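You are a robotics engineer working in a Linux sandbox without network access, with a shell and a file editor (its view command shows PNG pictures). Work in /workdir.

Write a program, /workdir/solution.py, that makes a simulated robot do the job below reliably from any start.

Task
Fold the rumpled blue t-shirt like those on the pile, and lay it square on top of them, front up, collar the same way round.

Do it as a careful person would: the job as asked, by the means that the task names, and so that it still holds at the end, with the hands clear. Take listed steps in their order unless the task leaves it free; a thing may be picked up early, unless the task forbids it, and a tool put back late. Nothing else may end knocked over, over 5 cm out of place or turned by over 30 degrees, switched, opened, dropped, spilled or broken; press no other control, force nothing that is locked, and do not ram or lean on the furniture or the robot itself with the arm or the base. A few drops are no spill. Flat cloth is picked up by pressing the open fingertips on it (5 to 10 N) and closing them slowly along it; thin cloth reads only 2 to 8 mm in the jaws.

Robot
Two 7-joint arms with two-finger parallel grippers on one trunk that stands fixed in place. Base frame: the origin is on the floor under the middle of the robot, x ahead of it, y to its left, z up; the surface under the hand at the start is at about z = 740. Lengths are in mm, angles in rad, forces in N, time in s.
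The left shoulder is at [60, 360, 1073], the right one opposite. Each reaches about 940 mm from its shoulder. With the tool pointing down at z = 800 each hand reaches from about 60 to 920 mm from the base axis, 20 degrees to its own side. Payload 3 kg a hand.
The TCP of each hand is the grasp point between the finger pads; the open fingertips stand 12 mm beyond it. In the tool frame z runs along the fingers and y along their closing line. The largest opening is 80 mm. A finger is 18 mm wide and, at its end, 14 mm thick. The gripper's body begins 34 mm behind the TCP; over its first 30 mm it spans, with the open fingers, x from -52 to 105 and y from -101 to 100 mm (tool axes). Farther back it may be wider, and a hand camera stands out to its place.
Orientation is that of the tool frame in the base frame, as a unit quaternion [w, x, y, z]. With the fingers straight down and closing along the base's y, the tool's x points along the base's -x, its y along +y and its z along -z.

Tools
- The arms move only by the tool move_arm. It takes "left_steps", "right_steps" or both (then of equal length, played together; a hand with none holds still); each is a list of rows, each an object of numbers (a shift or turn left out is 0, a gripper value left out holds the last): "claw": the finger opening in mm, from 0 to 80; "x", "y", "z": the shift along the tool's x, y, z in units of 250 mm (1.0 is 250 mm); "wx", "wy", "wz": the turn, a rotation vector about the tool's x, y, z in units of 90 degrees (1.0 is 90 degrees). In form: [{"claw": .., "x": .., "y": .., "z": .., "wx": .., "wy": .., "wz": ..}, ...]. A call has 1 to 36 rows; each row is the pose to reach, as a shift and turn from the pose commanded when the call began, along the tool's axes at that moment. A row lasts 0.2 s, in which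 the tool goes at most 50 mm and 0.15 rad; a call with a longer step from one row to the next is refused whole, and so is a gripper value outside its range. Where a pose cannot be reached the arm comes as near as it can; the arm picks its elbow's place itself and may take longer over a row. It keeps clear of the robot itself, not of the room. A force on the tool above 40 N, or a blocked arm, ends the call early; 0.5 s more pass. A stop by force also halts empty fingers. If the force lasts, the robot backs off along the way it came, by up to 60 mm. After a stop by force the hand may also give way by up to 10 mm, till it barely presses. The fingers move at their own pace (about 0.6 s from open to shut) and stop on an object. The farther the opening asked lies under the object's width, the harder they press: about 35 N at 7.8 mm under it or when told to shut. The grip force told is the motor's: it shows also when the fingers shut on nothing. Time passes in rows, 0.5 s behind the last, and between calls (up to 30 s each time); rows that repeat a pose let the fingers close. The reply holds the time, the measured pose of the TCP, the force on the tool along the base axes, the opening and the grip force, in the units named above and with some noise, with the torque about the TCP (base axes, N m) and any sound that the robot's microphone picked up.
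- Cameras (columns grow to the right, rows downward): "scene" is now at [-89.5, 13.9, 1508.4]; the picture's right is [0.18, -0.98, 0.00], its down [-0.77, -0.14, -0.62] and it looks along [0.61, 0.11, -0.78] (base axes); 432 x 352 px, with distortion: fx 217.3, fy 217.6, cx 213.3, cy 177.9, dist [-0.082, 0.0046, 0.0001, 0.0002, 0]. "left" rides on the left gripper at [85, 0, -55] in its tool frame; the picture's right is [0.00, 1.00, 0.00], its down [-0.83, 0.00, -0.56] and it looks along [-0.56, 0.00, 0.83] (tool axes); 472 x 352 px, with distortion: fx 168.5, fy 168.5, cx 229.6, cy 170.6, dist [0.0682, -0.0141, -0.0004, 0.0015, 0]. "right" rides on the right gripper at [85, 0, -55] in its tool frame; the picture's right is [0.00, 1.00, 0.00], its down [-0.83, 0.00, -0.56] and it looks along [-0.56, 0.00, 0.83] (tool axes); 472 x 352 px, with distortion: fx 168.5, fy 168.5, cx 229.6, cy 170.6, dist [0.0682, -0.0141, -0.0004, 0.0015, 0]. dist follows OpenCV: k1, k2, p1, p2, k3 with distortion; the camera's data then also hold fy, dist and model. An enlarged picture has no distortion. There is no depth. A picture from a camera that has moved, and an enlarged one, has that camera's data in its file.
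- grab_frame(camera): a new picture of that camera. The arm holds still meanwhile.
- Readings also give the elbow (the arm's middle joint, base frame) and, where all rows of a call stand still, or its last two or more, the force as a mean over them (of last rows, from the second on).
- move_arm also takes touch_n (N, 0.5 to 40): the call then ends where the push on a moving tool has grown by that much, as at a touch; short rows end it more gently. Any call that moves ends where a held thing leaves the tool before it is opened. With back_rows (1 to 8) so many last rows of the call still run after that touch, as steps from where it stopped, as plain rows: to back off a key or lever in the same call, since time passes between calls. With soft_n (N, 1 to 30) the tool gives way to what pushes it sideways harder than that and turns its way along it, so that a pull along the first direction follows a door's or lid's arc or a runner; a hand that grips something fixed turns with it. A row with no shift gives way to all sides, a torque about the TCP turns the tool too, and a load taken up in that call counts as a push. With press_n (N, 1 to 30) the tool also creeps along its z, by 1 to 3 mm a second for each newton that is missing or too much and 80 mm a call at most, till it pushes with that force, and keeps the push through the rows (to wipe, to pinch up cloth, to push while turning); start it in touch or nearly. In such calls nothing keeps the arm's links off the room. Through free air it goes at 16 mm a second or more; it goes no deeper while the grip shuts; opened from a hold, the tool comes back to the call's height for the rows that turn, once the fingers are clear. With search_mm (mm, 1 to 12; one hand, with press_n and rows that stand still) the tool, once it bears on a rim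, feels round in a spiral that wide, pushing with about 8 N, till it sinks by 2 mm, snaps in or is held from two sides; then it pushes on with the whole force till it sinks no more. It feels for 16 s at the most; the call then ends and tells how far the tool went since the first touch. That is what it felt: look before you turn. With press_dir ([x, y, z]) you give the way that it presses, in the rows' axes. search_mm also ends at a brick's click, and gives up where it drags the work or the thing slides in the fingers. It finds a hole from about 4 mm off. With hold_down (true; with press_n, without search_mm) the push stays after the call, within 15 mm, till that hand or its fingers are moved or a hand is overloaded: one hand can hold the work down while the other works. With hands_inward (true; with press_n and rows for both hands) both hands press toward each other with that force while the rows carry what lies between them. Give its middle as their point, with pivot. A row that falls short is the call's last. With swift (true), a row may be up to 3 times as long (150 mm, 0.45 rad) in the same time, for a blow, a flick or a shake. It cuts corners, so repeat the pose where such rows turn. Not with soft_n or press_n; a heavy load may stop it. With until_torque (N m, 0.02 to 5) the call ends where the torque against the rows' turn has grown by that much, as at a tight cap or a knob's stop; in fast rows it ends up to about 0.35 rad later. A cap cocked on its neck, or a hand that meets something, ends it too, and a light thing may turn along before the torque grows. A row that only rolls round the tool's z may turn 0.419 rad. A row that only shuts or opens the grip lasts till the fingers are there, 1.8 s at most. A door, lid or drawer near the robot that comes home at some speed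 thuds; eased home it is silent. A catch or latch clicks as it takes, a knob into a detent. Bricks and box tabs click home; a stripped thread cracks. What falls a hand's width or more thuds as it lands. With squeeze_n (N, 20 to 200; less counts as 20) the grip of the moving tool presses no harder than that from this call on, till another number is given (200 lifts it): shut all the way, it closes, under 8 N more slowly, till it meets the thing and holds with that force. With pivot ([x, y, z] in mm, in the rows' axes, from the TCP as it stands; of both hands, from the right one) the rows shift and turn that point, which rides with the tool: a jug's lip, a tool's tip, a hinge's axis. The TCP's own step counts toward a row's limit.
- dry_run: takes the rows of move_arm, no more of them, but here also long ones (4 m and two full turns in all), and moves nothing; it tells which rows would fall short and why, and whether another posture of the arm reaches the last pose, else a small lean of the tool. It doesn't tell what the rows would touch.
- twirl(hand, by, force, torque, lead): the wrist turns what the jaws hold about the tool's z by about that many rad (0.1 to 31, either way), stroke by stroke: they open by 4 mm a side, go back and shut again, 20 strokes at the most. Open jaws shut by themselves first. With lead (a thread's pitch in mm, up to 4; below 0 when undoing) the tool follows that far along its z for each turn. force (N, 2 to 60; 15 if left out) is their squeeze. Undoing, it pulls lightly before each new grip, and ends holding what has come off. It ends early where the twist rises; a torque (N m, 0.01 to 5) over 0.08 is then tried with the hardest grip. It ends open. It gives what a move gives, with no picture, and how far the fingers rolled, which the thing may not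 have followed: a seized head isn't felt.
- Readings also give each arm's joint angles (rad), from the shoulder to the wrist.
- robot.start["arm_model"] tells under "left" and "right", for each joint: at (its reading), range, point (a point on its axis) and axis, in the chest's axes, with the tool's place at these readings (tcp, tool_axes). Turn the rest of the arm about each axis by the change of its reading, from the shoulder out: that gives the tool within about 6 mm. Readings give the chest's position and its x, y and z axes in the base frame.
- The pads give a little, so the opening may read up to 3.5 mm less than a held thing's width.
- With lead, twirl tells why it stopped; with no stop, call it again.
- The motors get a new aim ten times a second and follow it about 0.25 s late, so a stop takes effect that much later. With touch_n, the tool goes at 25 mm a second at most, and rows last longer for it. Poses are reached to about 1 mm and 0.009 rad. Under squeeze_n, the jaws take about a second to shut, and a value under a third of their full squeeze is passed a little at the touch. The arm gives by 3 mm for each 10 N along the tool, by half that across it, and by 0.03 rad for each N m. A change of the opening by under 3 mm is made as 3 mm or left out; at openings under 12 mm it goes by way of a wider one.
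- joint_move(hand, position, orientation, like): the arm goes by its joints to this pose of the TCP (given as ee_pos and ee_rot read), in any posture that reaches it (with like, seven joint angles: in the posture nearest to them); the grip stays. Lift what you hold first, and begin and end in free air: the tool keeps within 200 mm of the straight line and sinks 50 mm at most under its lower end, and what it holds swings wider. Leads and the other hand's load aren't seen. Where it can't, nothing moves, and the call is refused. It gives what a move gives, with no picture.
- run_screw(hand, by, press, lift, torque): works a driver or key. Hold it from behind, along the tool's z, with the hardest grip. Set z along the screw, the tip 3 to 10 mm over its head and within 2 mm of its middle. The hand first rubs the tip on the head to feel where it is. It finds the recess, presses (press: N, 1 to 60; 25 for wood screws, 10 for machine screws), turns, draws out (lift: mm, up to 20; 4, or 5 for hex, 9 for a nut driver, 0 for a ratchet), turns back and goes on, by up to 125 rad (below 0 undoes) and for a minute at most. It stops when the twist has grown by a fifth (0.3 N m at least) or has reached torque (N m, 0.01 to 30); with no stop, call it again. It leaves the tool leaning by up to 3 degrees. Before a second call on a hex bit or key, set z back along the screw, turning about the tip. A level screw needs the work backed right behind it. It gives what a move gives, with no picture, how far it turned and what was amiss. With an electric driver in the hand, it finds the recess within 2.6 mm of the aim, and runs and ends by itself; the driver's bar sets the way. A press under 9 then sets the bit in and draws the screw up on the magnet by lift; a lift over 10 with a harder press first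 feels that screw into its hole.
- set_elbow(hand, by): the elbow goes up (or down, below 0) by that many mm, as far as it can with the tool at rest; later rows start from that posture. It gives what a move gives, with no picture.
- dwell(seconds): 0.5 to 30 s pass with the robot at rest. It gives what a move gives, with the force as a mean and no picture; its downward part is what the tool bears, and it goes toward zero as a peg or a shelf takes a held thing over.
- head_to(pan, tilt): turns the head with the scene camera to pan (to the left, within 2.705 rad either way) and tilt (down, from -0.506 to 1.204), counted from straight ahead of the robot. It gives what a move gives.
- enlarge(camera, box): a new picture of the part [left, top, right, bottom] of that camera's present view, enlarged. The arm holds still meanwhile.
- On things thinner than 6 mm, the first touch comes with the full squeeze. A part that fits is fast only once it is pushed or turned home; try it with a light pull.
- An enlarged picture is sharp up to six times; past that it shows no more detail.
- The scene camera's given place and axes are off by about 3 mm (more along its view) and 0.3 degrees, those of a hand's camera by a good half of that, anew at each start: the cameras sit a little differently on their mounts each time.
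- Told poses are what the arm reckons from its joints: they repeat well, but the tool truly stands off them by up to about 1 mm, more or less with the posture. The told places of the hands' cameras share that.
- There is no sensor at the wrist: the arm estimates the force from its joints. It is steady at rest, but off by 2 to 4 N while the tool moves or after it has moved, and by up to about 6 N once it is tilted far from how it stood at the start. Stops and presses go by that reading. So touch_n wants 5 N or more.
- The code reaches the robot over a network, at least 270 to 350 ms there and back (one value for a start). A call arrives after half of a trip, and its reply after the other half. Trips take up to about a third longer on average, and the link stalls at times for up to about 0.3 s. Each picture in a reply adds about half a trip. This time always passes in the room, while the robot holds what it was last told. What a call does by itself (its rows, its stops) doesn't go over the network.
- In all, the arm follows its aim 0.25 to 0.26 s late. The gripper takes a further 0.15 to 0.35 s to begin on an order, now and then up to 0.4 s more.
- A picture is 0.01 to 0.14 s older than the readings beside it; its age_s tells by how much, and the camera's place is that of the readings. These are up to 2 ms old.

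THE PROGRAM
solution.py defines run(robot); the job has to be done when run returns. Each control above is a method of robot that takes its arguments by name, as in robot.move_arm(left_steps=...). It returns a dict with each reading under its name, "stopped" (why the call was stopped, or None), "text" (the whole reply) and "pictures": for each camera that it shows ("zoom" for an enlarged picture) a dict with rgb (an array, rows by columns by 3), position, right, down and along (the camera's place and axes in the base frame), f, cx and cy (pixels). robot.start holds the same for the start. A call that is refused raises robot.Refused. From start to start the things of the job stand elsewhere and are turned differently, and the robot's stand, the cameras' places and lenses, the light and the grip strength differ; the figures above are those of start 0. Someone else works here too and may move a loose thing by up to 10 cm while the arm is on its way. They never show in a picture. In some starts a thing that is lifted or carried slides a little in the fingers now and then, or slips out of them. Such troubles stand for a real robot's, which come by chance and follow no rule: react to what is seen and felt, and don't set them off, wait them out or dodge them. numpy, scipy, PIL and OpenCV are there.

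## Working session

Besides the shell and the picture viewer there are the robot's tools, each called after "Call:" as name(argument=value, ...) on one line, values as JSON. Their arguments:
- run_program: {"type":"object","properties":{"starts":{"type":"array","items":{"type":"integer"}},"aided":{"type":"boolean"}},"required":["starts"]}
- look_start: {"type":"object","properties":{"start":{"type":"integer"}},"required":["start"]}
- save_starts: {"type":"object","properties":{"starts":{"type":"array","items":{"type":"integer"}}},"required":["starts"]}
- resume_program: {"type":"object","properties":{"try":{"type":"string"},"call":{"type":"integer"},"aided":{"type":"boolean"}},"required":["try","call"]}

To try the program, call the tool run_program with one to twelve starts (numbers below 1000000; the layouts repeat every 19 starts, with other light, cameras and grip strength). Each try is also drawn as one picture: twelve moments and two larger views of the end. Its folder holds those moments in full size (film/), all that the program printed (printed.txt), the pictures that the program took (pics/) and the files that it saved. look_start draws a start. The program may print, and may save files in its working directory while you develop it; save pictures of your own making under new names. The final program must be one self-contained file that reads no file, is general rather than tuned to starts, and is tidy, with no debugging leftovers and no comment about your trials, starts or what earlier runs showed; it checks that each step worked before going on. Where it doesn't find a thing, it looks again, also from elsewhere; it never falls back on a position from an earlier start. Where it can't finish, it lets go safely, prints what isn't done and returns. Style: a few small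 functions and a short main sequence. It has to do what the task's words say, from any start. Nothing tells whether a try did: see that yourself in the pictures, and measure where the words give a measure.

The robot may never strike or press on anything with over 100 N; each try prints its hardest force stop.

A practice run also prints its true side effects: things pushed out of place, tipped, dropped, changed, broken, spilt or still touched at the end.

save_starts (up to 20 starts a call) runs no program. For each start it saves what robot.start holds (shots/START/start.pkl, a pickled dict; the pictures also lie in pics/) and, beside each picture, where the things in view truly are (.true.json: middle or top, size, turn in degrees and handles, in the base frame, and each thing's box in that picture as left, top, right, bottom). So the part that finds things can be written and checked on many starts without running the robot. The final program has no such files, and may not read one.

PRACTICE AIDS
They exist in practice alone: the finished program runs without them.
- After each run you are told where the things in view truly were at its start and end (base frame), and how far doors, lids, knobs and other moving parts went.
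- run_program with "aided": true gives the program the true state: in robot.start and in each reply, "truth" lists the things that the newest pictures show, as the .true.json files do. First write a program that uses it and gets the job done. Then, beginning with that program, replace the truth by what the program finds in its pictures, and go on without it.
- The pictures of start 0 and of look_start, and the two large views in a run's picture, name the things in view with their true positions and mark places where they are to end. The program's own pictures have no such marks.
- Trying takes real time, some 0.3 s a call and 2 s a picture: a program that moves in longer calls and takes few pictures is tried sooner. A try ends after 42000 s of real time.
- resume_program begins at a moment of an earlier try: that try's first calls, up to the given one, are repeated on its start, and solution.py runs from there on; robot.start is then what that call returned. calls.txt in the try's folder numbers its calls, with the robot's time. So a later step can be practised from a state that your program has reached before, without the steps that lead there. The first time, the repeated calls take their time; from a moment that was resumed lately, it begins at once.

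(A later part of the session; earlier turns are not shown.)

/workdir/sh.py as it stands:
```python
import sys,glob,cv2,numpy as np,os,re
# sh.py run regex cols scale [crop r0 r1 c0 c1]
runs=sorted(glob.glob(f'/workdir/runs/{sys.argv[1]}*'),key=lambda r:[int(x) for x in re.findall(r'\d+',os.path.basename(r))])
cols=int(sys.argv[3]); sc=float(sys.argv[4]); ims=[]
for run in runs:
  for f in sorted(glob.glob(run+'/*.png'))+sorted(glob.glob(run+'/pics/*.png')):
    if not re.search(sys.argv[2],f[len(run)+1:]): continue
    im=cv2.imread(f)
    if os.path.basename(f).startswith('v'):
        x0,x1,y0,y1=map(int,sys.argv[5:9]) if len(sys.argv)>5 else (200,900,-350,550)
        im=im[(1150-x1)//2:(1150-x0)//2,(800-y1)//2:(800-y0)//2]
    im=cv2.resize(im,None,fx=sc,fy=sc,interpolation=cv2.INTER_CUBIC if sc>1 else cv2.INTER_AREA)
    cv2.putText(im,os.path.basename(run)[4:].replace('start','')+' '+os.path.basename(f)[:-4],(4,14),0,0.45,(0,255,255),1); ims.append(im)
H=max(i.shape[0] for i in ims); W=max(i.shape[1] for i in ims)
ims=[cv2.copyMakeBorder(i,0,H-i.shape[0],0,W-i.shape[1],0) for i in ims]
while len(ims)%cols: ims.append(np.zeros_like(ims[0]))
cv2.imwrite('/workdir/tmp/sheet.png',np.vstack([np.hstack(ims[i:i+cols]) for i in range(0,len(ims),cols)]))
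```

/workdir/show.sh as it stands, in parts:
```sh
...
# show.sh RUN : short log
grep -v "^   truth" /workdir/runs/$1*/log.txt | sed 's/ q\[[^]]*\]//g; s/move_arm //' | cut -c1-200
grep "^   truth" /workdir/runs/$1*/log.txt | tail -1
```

Call:
run_program(starts=[0,1,2,3,4,5,6,7,8,9,11,13], aided=true)

```text
start 0: the program ran to its end; ended at 112 s after 57 calls; force stops 0; side effects: ln tee is still touched; picture: runs/021_start0/film.png
truly, at the start (base frame, mm): blue t-shirt middle [578.0, 74.0, 751.0], its own corners (two of the hem, then the upper outer ends) [[332.0, 305.0, 742.0], [336.0, -136.0, 741.0], [716.0, -185.0, 762.0], [723.0, 306.0, 741.0]], the middle of its top edge [736.0, 60.0, 742.0], 56% lying open; folded blue t-shirt middle [524.0, -384.0, 769.0], turned -89.0 degrees; folded blue t-shirt middle [541.0, -379.0, 749.0], turned -91.0 degrees
truly, at the end (base frame, mm): blue t-shirt middle [530.0, 77.0, 752.0], its own corners (two of the hem, then the upper outer ends) [[443.0, 164.0, 751.0], [413.0, -1.0, 765.0], [520.0, -145.0, 762.0], [460.0, 135.0, 750.0]], the middle of its top edge [346.0, 83.0, 742.0], 31% lying open; folded blue t-shirt middle [541.0, -379.0, 749.0], turned -91.0 degrees; folded blue t-shirt middle [524.0, -384.0, 769.0], turned -89.0 degrees
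EXC Failed('stopped in row 1 (left hand): the arm was blocked (arm near the other arm); the commanded pose is now the measured one')

start 1: the program ran to its end; ended at 55 s after 28 calls; force stops 0; side effects: none; picture: runs/021_start1/film.png
truly, at the start (base frame, mm): blue t-shirt middle [539.0, 136.0, 751.0], its own corners (two of the hem, then the upper outer ends) [[289.0, 362.0, 742.0], [300.0, -79.0, 741.0], [681.0, -120.0, 762.0], [679.0, 371.0, 741.0]], the middle of its top edge [697.0, 125.0, 742.0], 55% lying open; folded blue t-shirt middle [474.0, -334.0, 769.0], turned -89.0 degrees; folded blue t-shirt middle [491.0, -329.0, 749.0], turned -91.0 degrees
truly, at the end (base frame, mm): blue t-shirt middle [462.0, 154.0, 748.0], its own corners (two of the hem, then the upper outer ends) [[354.0, 391.0, 763.0], [338.0, -83.0, 743.0], [398.0, -23.0, 769.0], [389.0, 332.0, 760.0]], the middle of its top edge [285.0, 158.0, 742.0], 45% lying open; folded blue t-shirt middle [491.0, -329.0, 749.0], turned -91.0 degrees; folded blue t-shirt middle [474.0, -334.0, 769.0], turned -89.0 degrees
EXC Failed('a hand fell 149 mm short of its place')

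start 2: the program ran to its end; ended at 147 s after 73 calls; force stops 0; side effects: none; picture: runs/021_start2/film.png
truly, at the start (base frame, mm): blue t-shirt middle [676.0, 109.0, 751.0], its own corners (two of the hem, then the upper outer ends) [[417.0, 324.0, 742.0], [448.0, -117.0, 741.0], [830.0, -140.0, 763.0], [806.0, 349.0, 741.0]], the middle of its top edge [835.0, 104.0, 742.0], 56% lying open; folded blue t-shirt middle [574.0, -384.0, 769.0], turned -89.0 degrees; folded blue t-shirt middle [591.0, -379.0, 749.0], turned -91.0 degrees
truly, at the end (base frame, mm): blue t-shirt middle [544.0, -395.0, 794.0], its own corners (two of the hem, then the upper outer ends) [[601.0, -317.0, 781.0], [645.0, -458.0, 781.0], [582.0, -426.0, 784.0], [545.0, -280.0, 780.0]], the middle of its top edge [727.0, -403.0, 781.0], 29% lying open; folded blue t-shirt middle [573.0, -384.0, 769.0], turned -89.0 degrees; folded blue t-shirt middle [591.0, -379.0, 749.0], turned -91.0 degrees

start 3: the program ran to its end; ended at 145 s after 68 calls; force stops 0; side effects: none; picture: runs/021_start3/film.png
truly, at the start (base frame, mm): blue t-shirt middle [563.0, 4.0, 751.0], its own corners (two of the hem, then the upper outer ends) [[337.0, 253.0, 742.0], [305.0, -187.0, 741.0], [681.0, -265.0, 763.0], [726.0, 224.0, 741.0]], the middle of its top edge [720.0, -23.0, 742.0], 56% lying open; folded blue t-shirt middle [474.0, -484.0, 769.0], turned -89.0 degrees; folded blue t-shirt middle [491.0, -479.0, 749.0], turned -91.0 degrees
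truly, at the end (base frame, mm): blue t-shirt middle [446.0, -489.0, 794.0], its own corners (two of the hem, then the upper outer ends) [[517.0, -425.0, 781.0], [565.0, -510.0, 781.0], [476.0, -616.0, 783.0], [458.0, -398.0, 780.0]], the middle of its top edge [618.0, -481.0, 782.0], 27% lying open; folded blue t-shirt middle [474.0, -484.0, 769.0], turned -89.0 degrees; folded blue t-shirt middle [491.0, -479.0, 749.0], turned -91.0 degrees
EXC Failed('a hand fell 251 mm short of its place')

start 4: the program ran to its end; ended at 161 s after 73 calls; force stops 0; side effects: none; picture: runs/021_start4/film.png
truly, at the start (base frame, mm): blue t-shirt middle [568.0, 43.0, 751.0], its own corners (two of the hem, then the upper outer ends) [[292.0, 237.0, 742.0], [358.0, -200.0, 741.0], [741.0, -194.0, 763.0], [679.0, 293.0, 741.0]], the middle of its top edge [727.0, 51.0, 742.0], 56% lying open; folded blue t-shirt middle [474.0, -434.0, 769.0], turned -89.0 degrees; folded blue t-shirt middle [491.0, -429.0, 749.0], turned -91.0 degrees
truly, at the end (base frame, mm): blue t-shirt middle [452.0, -433.0, 795.0], its own corners (two of the hem, then the upper outer ends) [[529.0, -363.0, 781.0], [564.0, -441.0, 781.0], [444.0, -599.0, 741.0], [495.0, -396.0, 782.0]], the middle of its top edge [620.0, -410.0, 786.0], 27% lying open; folded blue t-shirt middle [474.0, -434.0, 769.0], turned -89.0 degrees; folded blue t-shirt middle [491.0, -429.0, 749.0], turned -91.0 degrees

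start 5: the program ran to its end; ended at 146 s after 73 calls; force stops 0; side effects: none; picture: runs/021_start5/film.png
truly, at the start (base frame, mm): blue t-shirt middle [536.0, 43.0, 751.0], its own corners (two of the hem, then the upper outer ends) [[287.0, 271.0, 742.0], [296.0, -171.0, 741.0], [677.0, -214.0, 763.0], [678.0, 277.0, 741.0]], the middle of its top edge [694.0, 31.0, 742.0], 56% lying open; folded blue t-shirt middle [474.0, -434.0, 769.0], turned -89.0 degrees; folded blue t-shirt middle [491.0, -429.0, 749.0], turned -91.0 degrees
truly, at the end (base frame, mm): blue t-shirt middle [453.0, -435.0, 793.0], its own corners (two of the hem, then the upper outer ends) [[520.0, -377.0, 781.0], [549.0, -466.0, 781.0], [488.0, -522.0, 780.0], [466.0, -402.0, 780.0]], the middle of its top edge [628.0, -422.0, 782.0], 28% lying open; folded blue t-shirt middle [474.0, -434.0, 769.0], turned -89.0 degrees; folded blue t-shirt middle [491.0, -429.0, 749.0], turned -91.0 degrees

start 6: the program ran to its end; ended at 155 s after 73 calls; force stops 0; side effects: none; picture: runs/021_start6/film.png
truly, at the start (base frame, mm): blue t-shirt middle [554.0, 107.0, 751.0], its own corners (two of the hem, then the upper outer ends) [[278.0, 300.0, 742.0], [345.0, -136.0, 741.0], [728.0, -129.0, 763.0], [664.0, 358.0, 741.0]], the middle of its top edge [713.0, 116.0, 742.0], 56% lying open; folded blue t-shirt middle [474.0, -384.0, 769.0], turned -89.0 degrees; folded blue t-shirt middle [491.0, -379.0, 749.0], turned -91.0 degrees
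truly, at the end (base frame, mm): blue t-shirt middle [450.0, -385.0, 796.0], its own corners (two of the hem, then the upper outer ends) [[509.0, -325.0, 781.0], [585.0, -427.0, 781.0], [459.0, -448.0, 780.0], [472.0, -312.0, 780.0]], the middle of its top edge [627.0, -397.0, 781.0], 27% lying open; folded blue t-shirt middle [474.0, -384.0, 769.0], turned -89.0 degrees; folded blue t-shirt middle [491.0, -379.0, 749.0], turned -91.0 degrees

start 7: the program ran to its end; ended at 148 s after 73 calls; force stops 0; side effects: none; picture: runs/021_start7/film.png
truly, at the start (base frame, mm): blue t-shirt middle [564.0, 41.0, 751.0], its own corners (two of the hem, then the upper outer ends) [[298.0, 248.0, 742.0], [342.0, -191.0, 741.0], [725.0, -204.0, 762.0], [686.0, 286.0, 741.0]], the middle of its top edge [723.0, 42.0, 742.0], 55% lying open; folded blue t-shirt middle [474.0, -434.0, 769.0], turned -89.0 degrees; folded blue t-shirt middle [491.0, -429.0, 749.0], turned -91.0 degrees
truly, at the end (base frame, mm): blue t-shirt middle [459.0, -426.0, 794.0], its own corners (two of the hem, then the upper outer ends) [[535.0, -370.0, 780.0], [592.0, -471.0, 781.0], [489.0, -437.0, 784.0], [500.0, -391.0, 782.0]], the middle of its top edge [631.0, -424.0, 781.0], 27% lying open; folded blue t-shirt middle [473.0, -434.0, 769.0], turned -89.0 degrees; folded blue t-shirt middle [491.0, -429.0, 749.0], turned -91.0 degrees

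start 8: the program ran to its end; ended at 142 s after 64 calls; force stops 0; side effects: none; picture: runs/021_start8/film.png
truly, at the start (base frame, mm): blue t-shirt middle [556.0, 86.0, 751.0], its own corners (two of the hem, then the upper outer ends) [[331.0, 337.0, 742.0], [297.0, -103.0, 741.0], [672.0, -183.0, 763.0], [720.0, 306.0, 741.0]], the middle of its top edge [713.0, 59.0, 742.0], 55% lying open; folded blue t-shirt middle [474.0, -384.0, 769.0], turned -89.0 degrees; folded blue t-shirt middle [491.0, -379.0, 749.0], turned -91.0 degrees
truly, at the end (base frame, mm): blue t-shirt middle [435.0, -381.0, 795.0], its own corners (two of the hem, then the upper outer ends) [[534.0, -347.0, 781.0], [554.0, -443.0, 790.0], [464.0, -405.0, 780.0], [464.0, -334.0, 780.0]], the middle of its top edge [615.0, -376.0, 781.0], 26% lying open; folded blue t-shirt middle [474.0, -384.0, 769.0], turned -89.0 degrees; folded blue t-shirt middle [491.0, -379.0, 749.0], turned -91.0 degrees

start 9: the program ran to its end; ended at 139 s after 64 calls; force stops 0; side effects: none; picture: runs/021_start9/film.png
truly, at the start (base frame, mm): blue t-shirt middle [554.0, 72.0, 751.0], its own corners (two of the hem, then the upper outer ends) [[312.0, 306.0, 742.0], [309.0, -135.0, 741.0], [688.0, -189.0, 762.0], [702.0, 302.0, 741.0]], the middle of its top edge [712.0, 55.0, 742.0], 56% lying open; folded blue t-shirt middle [474.0, -384.0, 769.0], turned -89.0 degrees; folded blue t-shirt middle [491.0, -379.0, 749.0], turned -91.0 degrees
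truly, at the end (base frame, mm): blue t-shirt middle [443.0, -384.0, 796.0], its own corners (two of the hem, then the upper outer ends) [[512.0, -348.0, 781.0], [566.0, -435.0, 798.0], [483.0, -466.0, 780.0], [449.0, -310.0, 780.0]], the middle of its top edge [619.0, -389.0, 781.0], 25% lying open; folded blue t-shirt middle [474.0, -384.0, 769.0], turned -89.0 degrees; folded blue t-shirt middle [491.0, -379.0, 749.0], turned -91.0 degrees

start 11: the program ran to its end; ended at 157 s after 73 calls; force stops 0; side effects: none; picture: runs/021_start11/film.png
truly, at the start (base frame, mm): blue t-shirt middle [534.0, -46.0, 751.0], its own corners (two of the hem, then the upper outer ends) [[284.0, 180.0, 742.0], [296.0, -261.0, 741.0], [676.0, -304.0, 760.0], [674.0, 189.0, 741.0]], the middle of its top edge [692.0, -57.0, 742.0], 56% lying open; folded blue t-shirt middle [474.0, -484.0, 769.0], turned -89.0 degrees; folded blue t-shirt middle [491.0, -479.0, 749.0], turned -91.0 degrees
truly, at the end (base frame, mm): blue t-shirt middle [449.0, -481.0, 795.0], its own corners (two of the hem, then the upper outer ends) [[518.0, -426.0, 781.0], [547.0, -520.0, 781.0], [477.0, -524.0, 780.0], [468.0, -446.0, 780.0]], the middle of its top edge [624.0, -478.0, 781.0], 27% lying open; folded blue t-shirt middle [474.0, -484.0, 769.0], turned -89.0 degrees; folded blue t-shirt middle [491.0, -479.0, 749.0], turned -91.0 degrees

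start 13: the program ran to its end; ended at 160 s after 73 calls; force stops 0; side effects: none; picture: runs/021_start13/film.png
truly, at the start (base frame, mm): blue t-shirt middle [622.0, -20.0, 751.0], its own corners (two of the hem, then the upper outer ends) [[361.0, 193.0, 742.0], [395.0, -247.0, 741.0], [778.0, -268.0, 763.0], [750.0, 222.0, 741.0]], the middle of its top edge [781.0, -23.0, 742.0], 56% lying open; folded blue t-shirt middle [524.0, -484.0, 769.0], turned -89.0 degrees; folded blue t-shirt middle [541.0, -479.0, 749.0], turned -91.0 degrees
truly, at the end (base frame, mm): blue t-shirt middle [483.0, -495.0, 802.0], its own corners (two of the hem, then the upper outer ends) [[554.0, -409.0, 781.0], [509.0, -539.0, 780.0], [411.0, -630.0, 768.0], [486.0, -403.0, 780.0]], the middle of its top edge [636.0, -503.0, 781.0], 23% lying open; folded blue t-shirt middle [524.0, -484.0, 769.0], turned -89.0 degrees; folded blue t-shirt middle [541.0, -479.0, 749.0], turned -91.0 degrees
```

```bash
cd /workdir; python3 sh.py 021_ 's0.*_done' 5 0.75 && cp tmp/sheet.png tmp/a.png;  python3 sh.py 021_ 'v0.*_package' 6 1.1 230 770 -170 330 && cp tmp/sheet.png tmp/c.png; for s in 0 1 2 3 4 5 6 7 8 9 11 13; do echo "== $s"; grep -E "^(package|length|done|MISSED|clamp)" runs/021_start$s/log.txt | sed 's/np.float64//g' | cut -c1-130; done
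```

```text
== 0
package 358.9 394.6 265.6 edges [[145, 148, 149, 146, 141], [-179, -216, -245, -172, -121]]
clamp pitch {'left': (0.0), 'right': (0.0)}
length 316.8 skew -8.6 far [159.9, 15.0]
== 1
== 2
package 360.0 388.0 288.2 edges [[179, 220, 197, 156, 137], [-163, -166, -165, -158, -147]]
clamp pitch {'left': (0.0), 'right': (-18.0)}
length 314.9 skew 4.9 far [160.0, 2.9]
done [-10.7, -2.2] 368.6 338.2
== 3
package 354.0 408.9 275.9 edges [[151, 152, 149, 146, 139], [-193, -234, -251, -168, -133]]
clamp pitch {'left': (0.0), 'right': (0.0)}
length 311.9 skew -2.4 far [159.9, 10.1]
== 4
package 347.0 396.5 272.1 edges [[145, 146, 147, 142, 135], [-189, -226, -249, -168, -127]]
clamp pitch {'left': (0.0), 'right': (0.0)}
length 303.6 skew -2.6 far [159.8, 11.5]
done [-2.0, -8.9] 350.3 320.7
== 5
package 354.0 396.0 274.5 edges [[148, 151, 148, 143, 135], [-198, -241, -220, -166, -137]]
clamp pitch {'left': (0.0), 'right': (0.0)}
length 310.8 skew 1.2 far [159.9, 7.8]
done [-1.2, -1.4] 353.8 323.2
== 6
package 358.0 302.0 272.0 edges [[146, 151, 149, 145, 137], [-146, -149, -147, -141, -133]]
clamp pitch {'left': (0.0), 'right': (0.0)}
length 316.3 skew -3.3 far [159.8, 11.1]
done [-4.4, 2.0] 351.9 294.9
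== 7
package 352.0 324.0 278.0 edges [[156, 159, 153, 146, 136], [-160, -163, -162, -152, -137]]
clamp pitch {'left': (0.0), 'right': (0.0)}
length 309.0 skew 2.0 far [160.0, 4.3]
done [0.3, 7.2] 345.8 294.6
== 8
package 359.1 287.0 270.0 edges [[136, 140, 139, 137, 134], [-140, -146, -145, -143, -136]]
clamp pitch {'left': (0.0), 'right': (0.0)}
length 316.2 skew 1.5 far [159.9, 7.6]
done [-13.3, 3.1] 365.7 298.7
== 9
package 362.0 284.0 265.8 edges [[143, 146, 144, 139, 137], [-132, -138, -139, -135, -130]]
clamp pitch {'left': (0.0), 'right': (0.0)}
length 316.7 skew -3.5 far [159.8, 11.1]
done [-10.9, 2.4] 362.1 279.7
== 11
package 360.0 318.0 280.0 edges [[150, 157, 157, 154, 144], [-160, -159, -153, -144, -132]]
clamp pitch {'left': (0.0), 'right': (0.0)}
length 312.7 skew -6.1 far [159.7, 15.0]
done [-9.8, -1.4] 359.8 302.9
== 13
package 351.8 410.5 277.3 edges [[150, 154, 149, 145, 142], [-198, -236, -251, -171, -130]]
clamp pitch {'left': (0.0), 'right': (0.0)}
length 305.5 skew -2.8 far [153.9, 18.6]
done [-11.7, -13.3] 366.3 307.3
```

View /workdir/tmp/a.png

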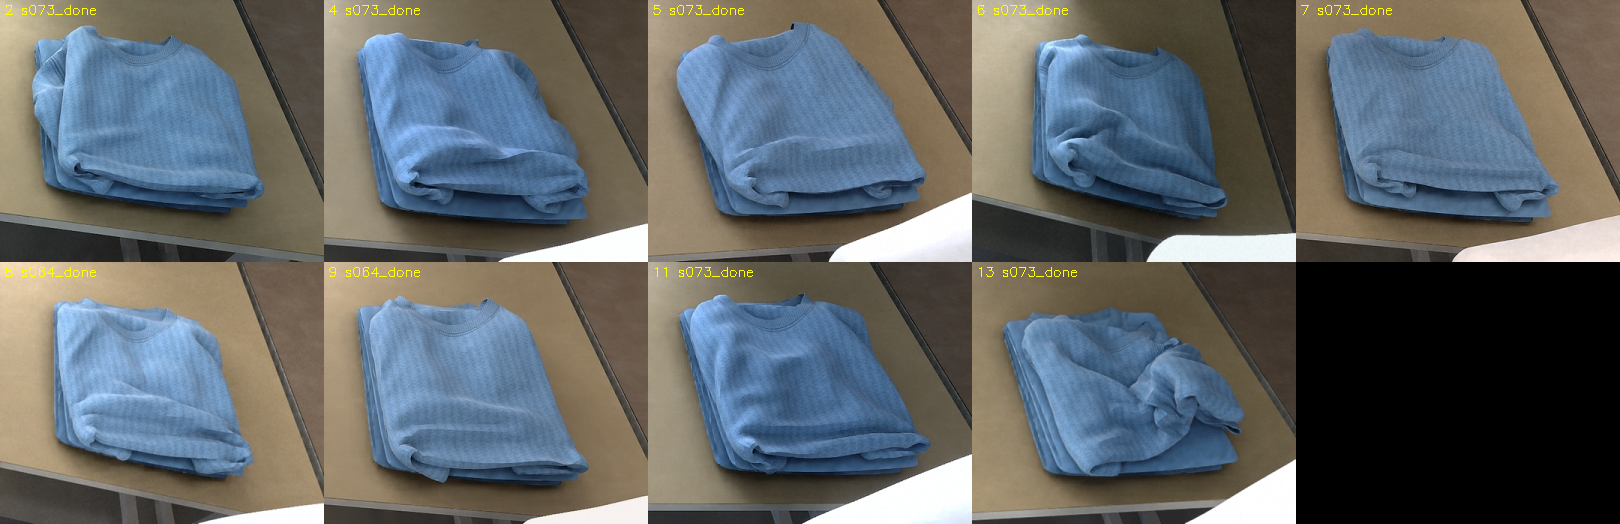

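View /workdir/tmp/c.png

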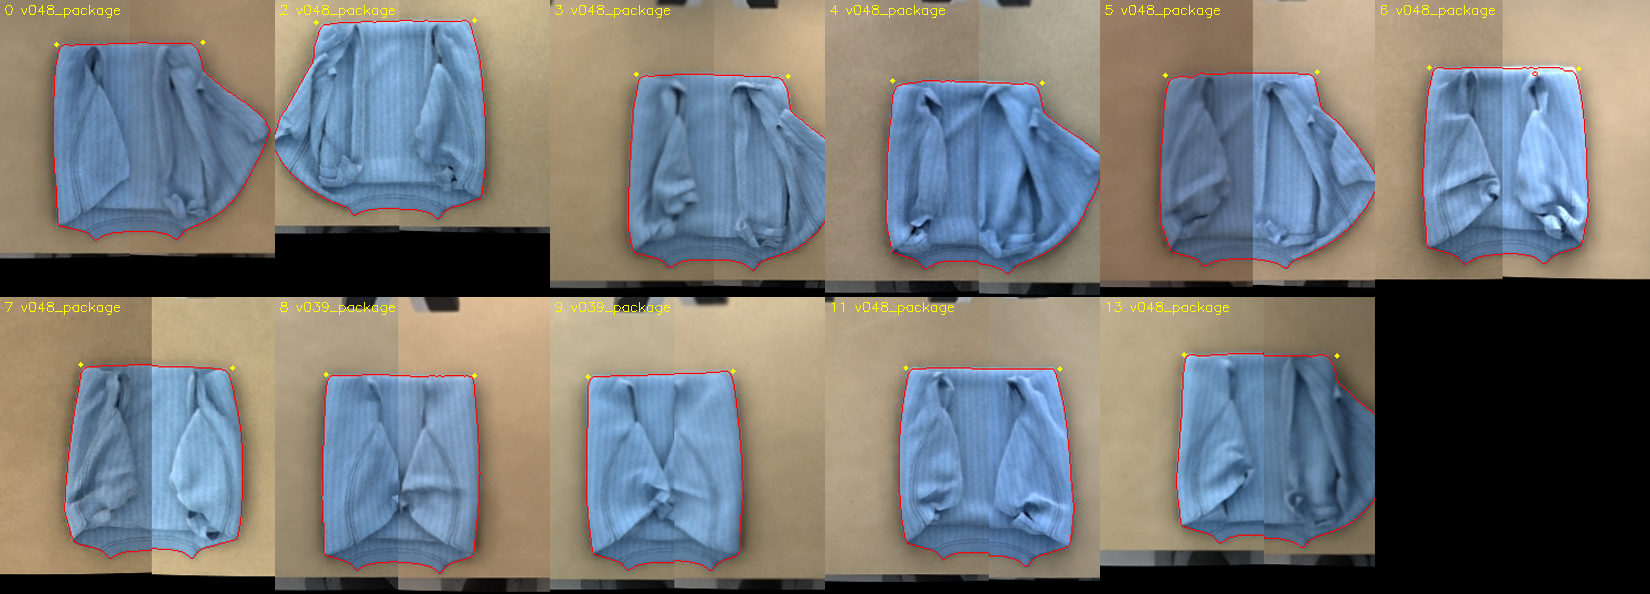

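```bash
cd /workdir && python3 sh.py '021_start[0367]' 'v0.*_s(ide|leeves)' 3 1.3 230 720 -330 450; for s in 0 1 3; do echo == $s; grep -v "^   truth" runs/021_start$s/log.txt | grep -B3 -m1 Traceback | cut -c1-300; done
```

```text
== 0
#54 move_arm t=110.0/1256 l[658,183,762] F8.3 o8.2 q[0.0,0.9,0.3,1.5,-0.2,1.1,-1.2] r[660,4,760] F6.2 o7.1 q[0.5,1.1,0.0,1.1,0.1,1.3,-1.1]
length 316.8 skew -8.6 far [159.9, 15.0]
#57 move_arm t=111.7/1301 l[659,183,764] F6.4 o8.2 q[0.0,0.9,0.3,1.5,-0.2,1.1,-1.2] r[661,4,763] F4.2 o6.8 q[0.5,1.1,0.0,1.1,0.1,1.3,-1.1] stops so far: 1 | stopped in row 1 (left hand): the arm was blocked (arm near the other arm); the commanded pose is now the measured one
Traceback (most recent call last):
== 1
right length 360.4 v 0.4 neck [271.0, 157.5] other edge [232, 236, 231, 227, 240]
#27 move_arm t=52.6/662 l[341,225,958] F0.4 o34.7 q[-0.6,-1.7,1.3,3.0,1.6,1.6,-1.1] r[608,-81,902] F2.2 o34.7 q[0.2,0.4,0.2,2.0,-0.2,0.8,0.6]
#28 move_arm t=54.4/663 l[335,41,901] F0.4 o41.7 q[-0.5,-1.4,1.6,2.7,1.7,1.1,-0.8] r[607,-80,873] F2.0 o41.7 q[0.2,0.5,0.2,2.0,-0.2,0.7,0.6]
Traceback (most recent call last):
== 3
#66 move_arm t=140.3/1847 l[331,-389,814] F1.3 o23.8 q[0.9,1.2,0.6,0.9,-0.6,1.1,-0.1] r[333,-587,814] F0.4 o23.8 q[1.4,-0.2,-2.2,2.8,-0.4,0.3,-2.1]
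#67 move_arm t=142.1/1876 l[288,-390,827] F0.4 o23.5 q[0.9,1.1,0.6,1.1,-0.6,1.0,-0.0] r[292,-589,826] F-0.9 o23.8 q[1.0,0.1,-1.7,2.9,0.4,0.3,-2.7]
#68 move_arm t=144.8/1911 l[288,-389,883] F-0.1 o23.5 q[0.8,1.2,0.9,1.1,-0.9,1.2,0.0] r[292,-589,897] F-1.6 o23.8 q[1.3,0.6,-2.0,2.9,0.9,0.8,-3.0]
Traceback (most recent call last):
```

View /workdir/tmp/sheet.png

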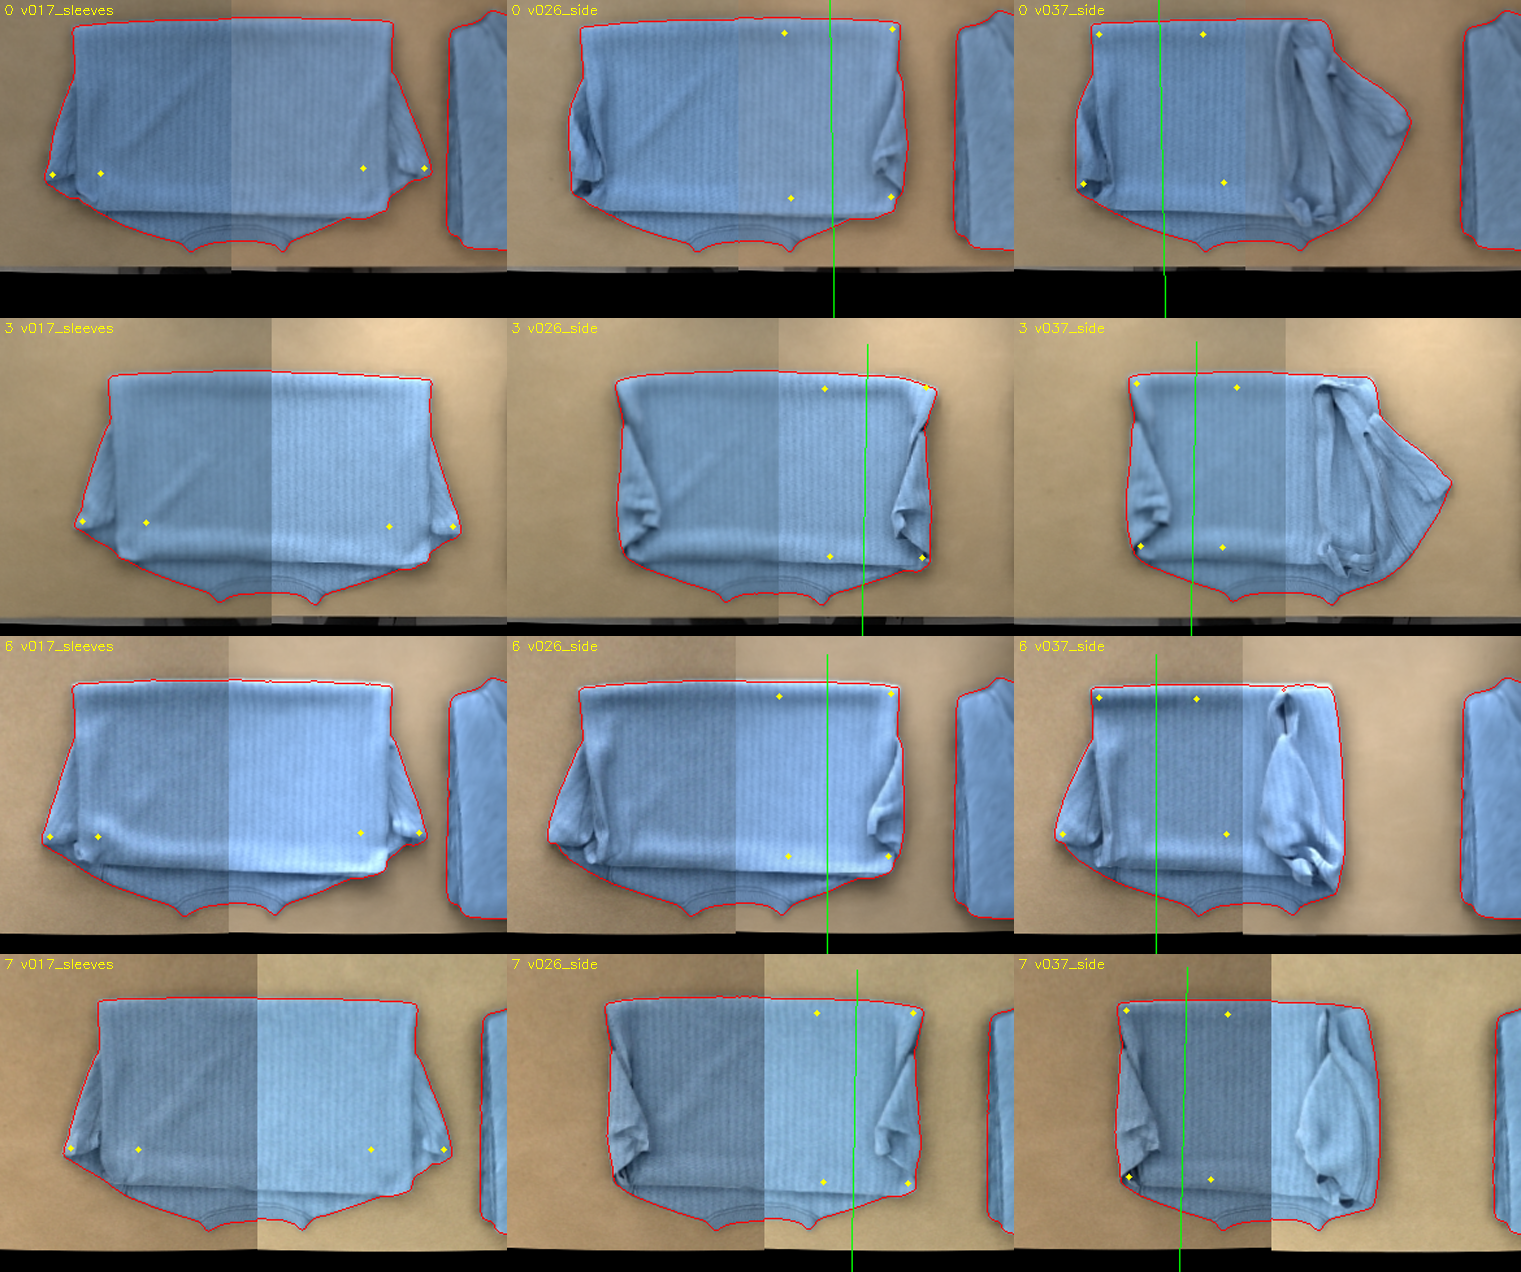

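```bash
cd /workdir && for s in 7 8 9 11; do echo == $s; sed -n '/^length/,$p' runs/021_start$s/log.txt | sed 's/ q\[[^]]*\]//g; s/move_arm //; s/corners: \[\[[^o]*top_z/top_z/; s/, lies_open: [0-9.]*//' | awk '!/truth/ || $0!=p {print} {p=$0}' | cut -c1-200 | head -16; done; python3 sh.py '021_start[89]' '^(z.*down|s.*(over|done))' 3 1.0
```

```text
== 7
length 309.0 skew 2.0 far [160.0, 4.3]
#57 t=124.6/1482 l[556,-325,1160] F0.8 o7.0 r[560,-530,1158] F-2.2 o6.8
#58 t=126.4/1521 l[623,-327,1126] F-0.6 o6.8 r[627,-533,1131] F-0.5 o6.6
   truth {centre: [632, -427, 975], top_z: 1136, own_corners: [[573, -374, 822], [607, -465, 819], [634, -455, 922], [607, -401, 906]], neck: [662, -430, 790]}
   truth {centre: [626, -426, 975], top_z: 1136, own_corners: [[556, -365, 826], [597, -467, 819], [628, -456, 922], [595, -395, 907]], neck: [649, -429, 789]}
#61 t=130.8/1596 l[475,-333,980] F0.7 o6.8 r[475,-533,980] F-1.5 o6.6
   truth {centre: [510, -424, 851], top_z: 987, own_corners: [[535, -370, 780], [593, -471, 781], [490, -443, 781], [498, -388, 780]], neck: [651, -429, 781]}
#63 t=134.6/1674 l[333,-335,814] F1.1 o6.8 r[335,-538,814] F0.4 o6.6
   truth {centre: [458, -426, 795], top_z: 824, own_corners: [[535, -370, 780], [592, -471, 781], [489, -437, 785], [500, -391, 782]], neck: [631, -424, 782]}
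#66 t=137.3/1739 l[333,-336,813] F0.8 o23.7 r[334,-538,814] F0.4 o23.6
#67 t=139.0/1769 l[291,-335,827] F-0.3 o23.7 r[293,-540,826] F-1.1 o23.6
#68 t=141.6/1774 l[432,-333,1091] F-0.7 o23.7 r[434,-536,1092] F-0.5 o23.6
#69 t=145.2/1775 l[516,250,1126] F0.0 o23.7 r[539,-435,1125] F-1.4 o23.6
#70 t=146.5/1776 l[516,251,1125] F1.0 o23.7 r[518,-435,1125] F-0.3 o23.6
   truth {centre: [459, -426, 794], top_z: 825, own_corners: [[535, -370, 780], [592, -471, 781], [489, -437, 784], [500, -391, 782]], neck: [631, -424, 781]}
done [0.3, 7.2] 345.8 294.6
== 8
length 316.2 skew 1.5 far [159.9, 7.6]
#48 t=118.3/1630 l[552,-283,1161] F-0.7 o7.0 r[561,-478,1164] F-0.6 o4.8
#49 t=120.4/1663 l[624,-276,1139] F-1.6 o7.0 r[633,-474,1139] F0.3 o4.8
   truth {centre: [625, -378, 987], top_z: 1157, own_corners: [[604, -356, 866], [619, -442, 868], [590, -394, 905], [574, -321, 904]], neck: [650, -378, 805]}
   truth {centre: [621, -377, 988], top_z: 1157, own_corners: [[596, -355, 867], [611, -442, 869], [585, -392, 906], [567, -318, 906]], neck: [638, -378, 805]}
#52 t=124.5/1733 l[477,-287,984] F0.5 o7.0 r[481,-481,984] F-0.1 o4.8
   truth {centre: [492, -381, 854], top_z: 998, own_corners: [[536, -348, 781], [557, -441, 789], [465, -404, 780], [464, -334, 781]], neck: [625, -377, 781]}
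#54 t=128.2/1808 l[330,-294,814] F2.6 o7.0 r[336,-489,812] F2.9 o4.8
   truth {centre: [438, -381, 795], top_z: 832, own_corners: [[534, -347, 781], [554, -443, 791], [464, -405, 780], [464, -334, 780]], neck: [614, -376, 781]}
#57 t=130.9/1870 l[331,-293,813] F1.0 o23.9 r[336,-489,812] F0.7 o23.8
#58 t=132.6/1895 l[287,-294,827] F-1.5 o23.9 r[292,-492,825] F-1.6 o23.8
#59 t=135.1/1909 l[430,-291,1091] F0.4 o23.9 r[436,-483,1092] F-0.8 o23.8
#60 t=138.6/1911 l[519,250,1124] F0.1 o23.9 r[537,-386,1125] F-0.7 o23.8
#61 t=139.9/1912 l[519,250,1124] F0.3 o23.9 r[517,-386,1125] F-0.1 o23.8
   truth {centre: [435, -381, 795], top_z: 832, own_corners: [[534, -347, 781], [554, -443, 790], [464, -405, 780], [464, -334, 780]], neck: [615, -376, 781]}
done [-13.3, 3.1] 365.7 298.7
== 9
length 316.7 skew -3.5 far [159.8, 11.1]
#48 t=110.7/1456 l[552,-278,1163] F-0.5 o7.0 r[559,-469,1164] F0.3 o6.3
#49 t=112.8/1499 l[624,-275,1138] F-0.7 o7.0 r[630,-468,1140] F1.5 o6.3
   truth {centre: [624, -378, 988], top_z: 1159, own_corners: [[604, -359, 897], [631, -442, 867], [575, -443, 885], [570, -345, 922]], neck: [659, -381, 805]}
   truth {centre: [622, -378, 989], top_z: 1159, own_corners: [[602, -358, 897], [628, -442, 867], [573, -443, 886], [568, -344, 923]], neck: [656, -381, 805]}
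#52 t=116.7/1569 l[476,-285,985] F-0.3 o7.0 r[478,-475,985] F1.1 o6.3
   truth {centre: [496, -381, 856], top_z: 1005, own_corners: [[512, -348, 781], [575, -432, 793], [483, -466, 780], [448, -310, 782]], neck: [628, -388, 784]}
#54 t=120.4/1649 l[328,-292,814] F2.1 o7.0 r[332,-484,813] F4.2 o6.3
   truth {centre: [444, -384, 797], top_z: 833, own_corners: [[512, -348, 781], [566, -435, 799], [483, -465, 780], [448, -310, 780]], neck: [619, -389, 781]}
#57 t=127.3/1797 l[329,-292,813] F0.4 o23.8 r[332,-484,813] F1.6 o24.5
#58 t=128.9/1827 l[288,-292,827] F-1.0 o23.8 r[291,-487,825] F-0.3 o24.5
#59 t=131.4/1843 l[430,-290,1091] F-0.1 o23.8 r[434,-481,1092] F0.2 o24.5
#60 t=135.7/1846 l[518,250,1124] F0.8 o23.8 r[534,-385,1125] F1.6 o24.5
#61 t=137.7/1847 l[518,249,1123] F0.4 o23.8 r[516,-384,1125] F1.0 o24.5
   truth {centre: [443, -384, 796], top_z: 830, own_corners: [[512, -348, 781], [566, -435, 798], [483, -466, 780], [449, -310, 780]], neck: [619, -389, 781]}
done [-10.9, 2.4] 362.1 279.7
== 11
length 312.7 skew -6.1 far [159.7, 15.0]
#57 t=129.6/1562 l[553,-365,1155] F-3.0 o7.8 r[558,-571,1164] F0.9 o6.9
#58 t=131.6/1594 l[620,-361,1130] F-6.7 o7.8 r[632,-570,1136] F0.4 o6.9
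   truth {centre: [624, -471, 986], top_z: 1148, own_corners: [[576, -406, 875], [571, -519, 843], [573, -515, 902], [601, -428, 934]], neck: [643, -473, 799]}
   truth {centre: [622, -470, 986], top_z: 1148, own_corners: [[572, -405, 876], [568, -519, 844], [570, -516, 903], [597, -428, 935]], neck: [637, -472, 799]}
#61 t=136.4/1671 l[475,-374,982] F-2.3 o7.8 r[480,-582,982] F0.2 o6.9
   truth {centre: [509, -478, 854], top_z: 996, own_corners: [[528, -425, 781], [548, -520, 782], [477, -524, 780], [470, -442, 780]], neck: [631, -476, 781]}
#63 t=140.0/1746 l[330,-386,815] F0.6 o7.8 r[336,-591,814] F3.5 o7.1
   truth {centre: [450, -481, 796], top_z: 828, own_corners: [[517, -426, 781], [548, -520, 781], [477, -524, 780], [468, -446, 780]], neck: [624, -478, 781]}
#66 t=142.9/1816 l[330,-386,814] F-1.8 o23.9 r[335,-591,814] F1.6 o24.1
#67 t=144.6/1847 l[288,-387,825] F-2.4 o23.9 r[293,-591,827] F0.7 o24.1
#68 t=148.0/1865 l[429,-381,1091] F-3.4 o23.9 r[433,-588,1092] F0.4 o24.1
#69 t=152.7/1868 l[518,249,1126] F-2.5 o23.9 r[537,-485,1125] F1.4 o24.1
#70 t=154.7/1869 l[517,249,1126] F-1.7 o23.9 r[518,-483,1126] F1.2 o24.1
   truth {centre: [449, -481, 795], top_z: 827, own_corners: [[518, -426, 781], [547, -520, 781], [477, -524, 780], [468, -446, 780]], neck: [624, -478, 781]}
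done [-9.8, -1.4] 359.8 302.9
```

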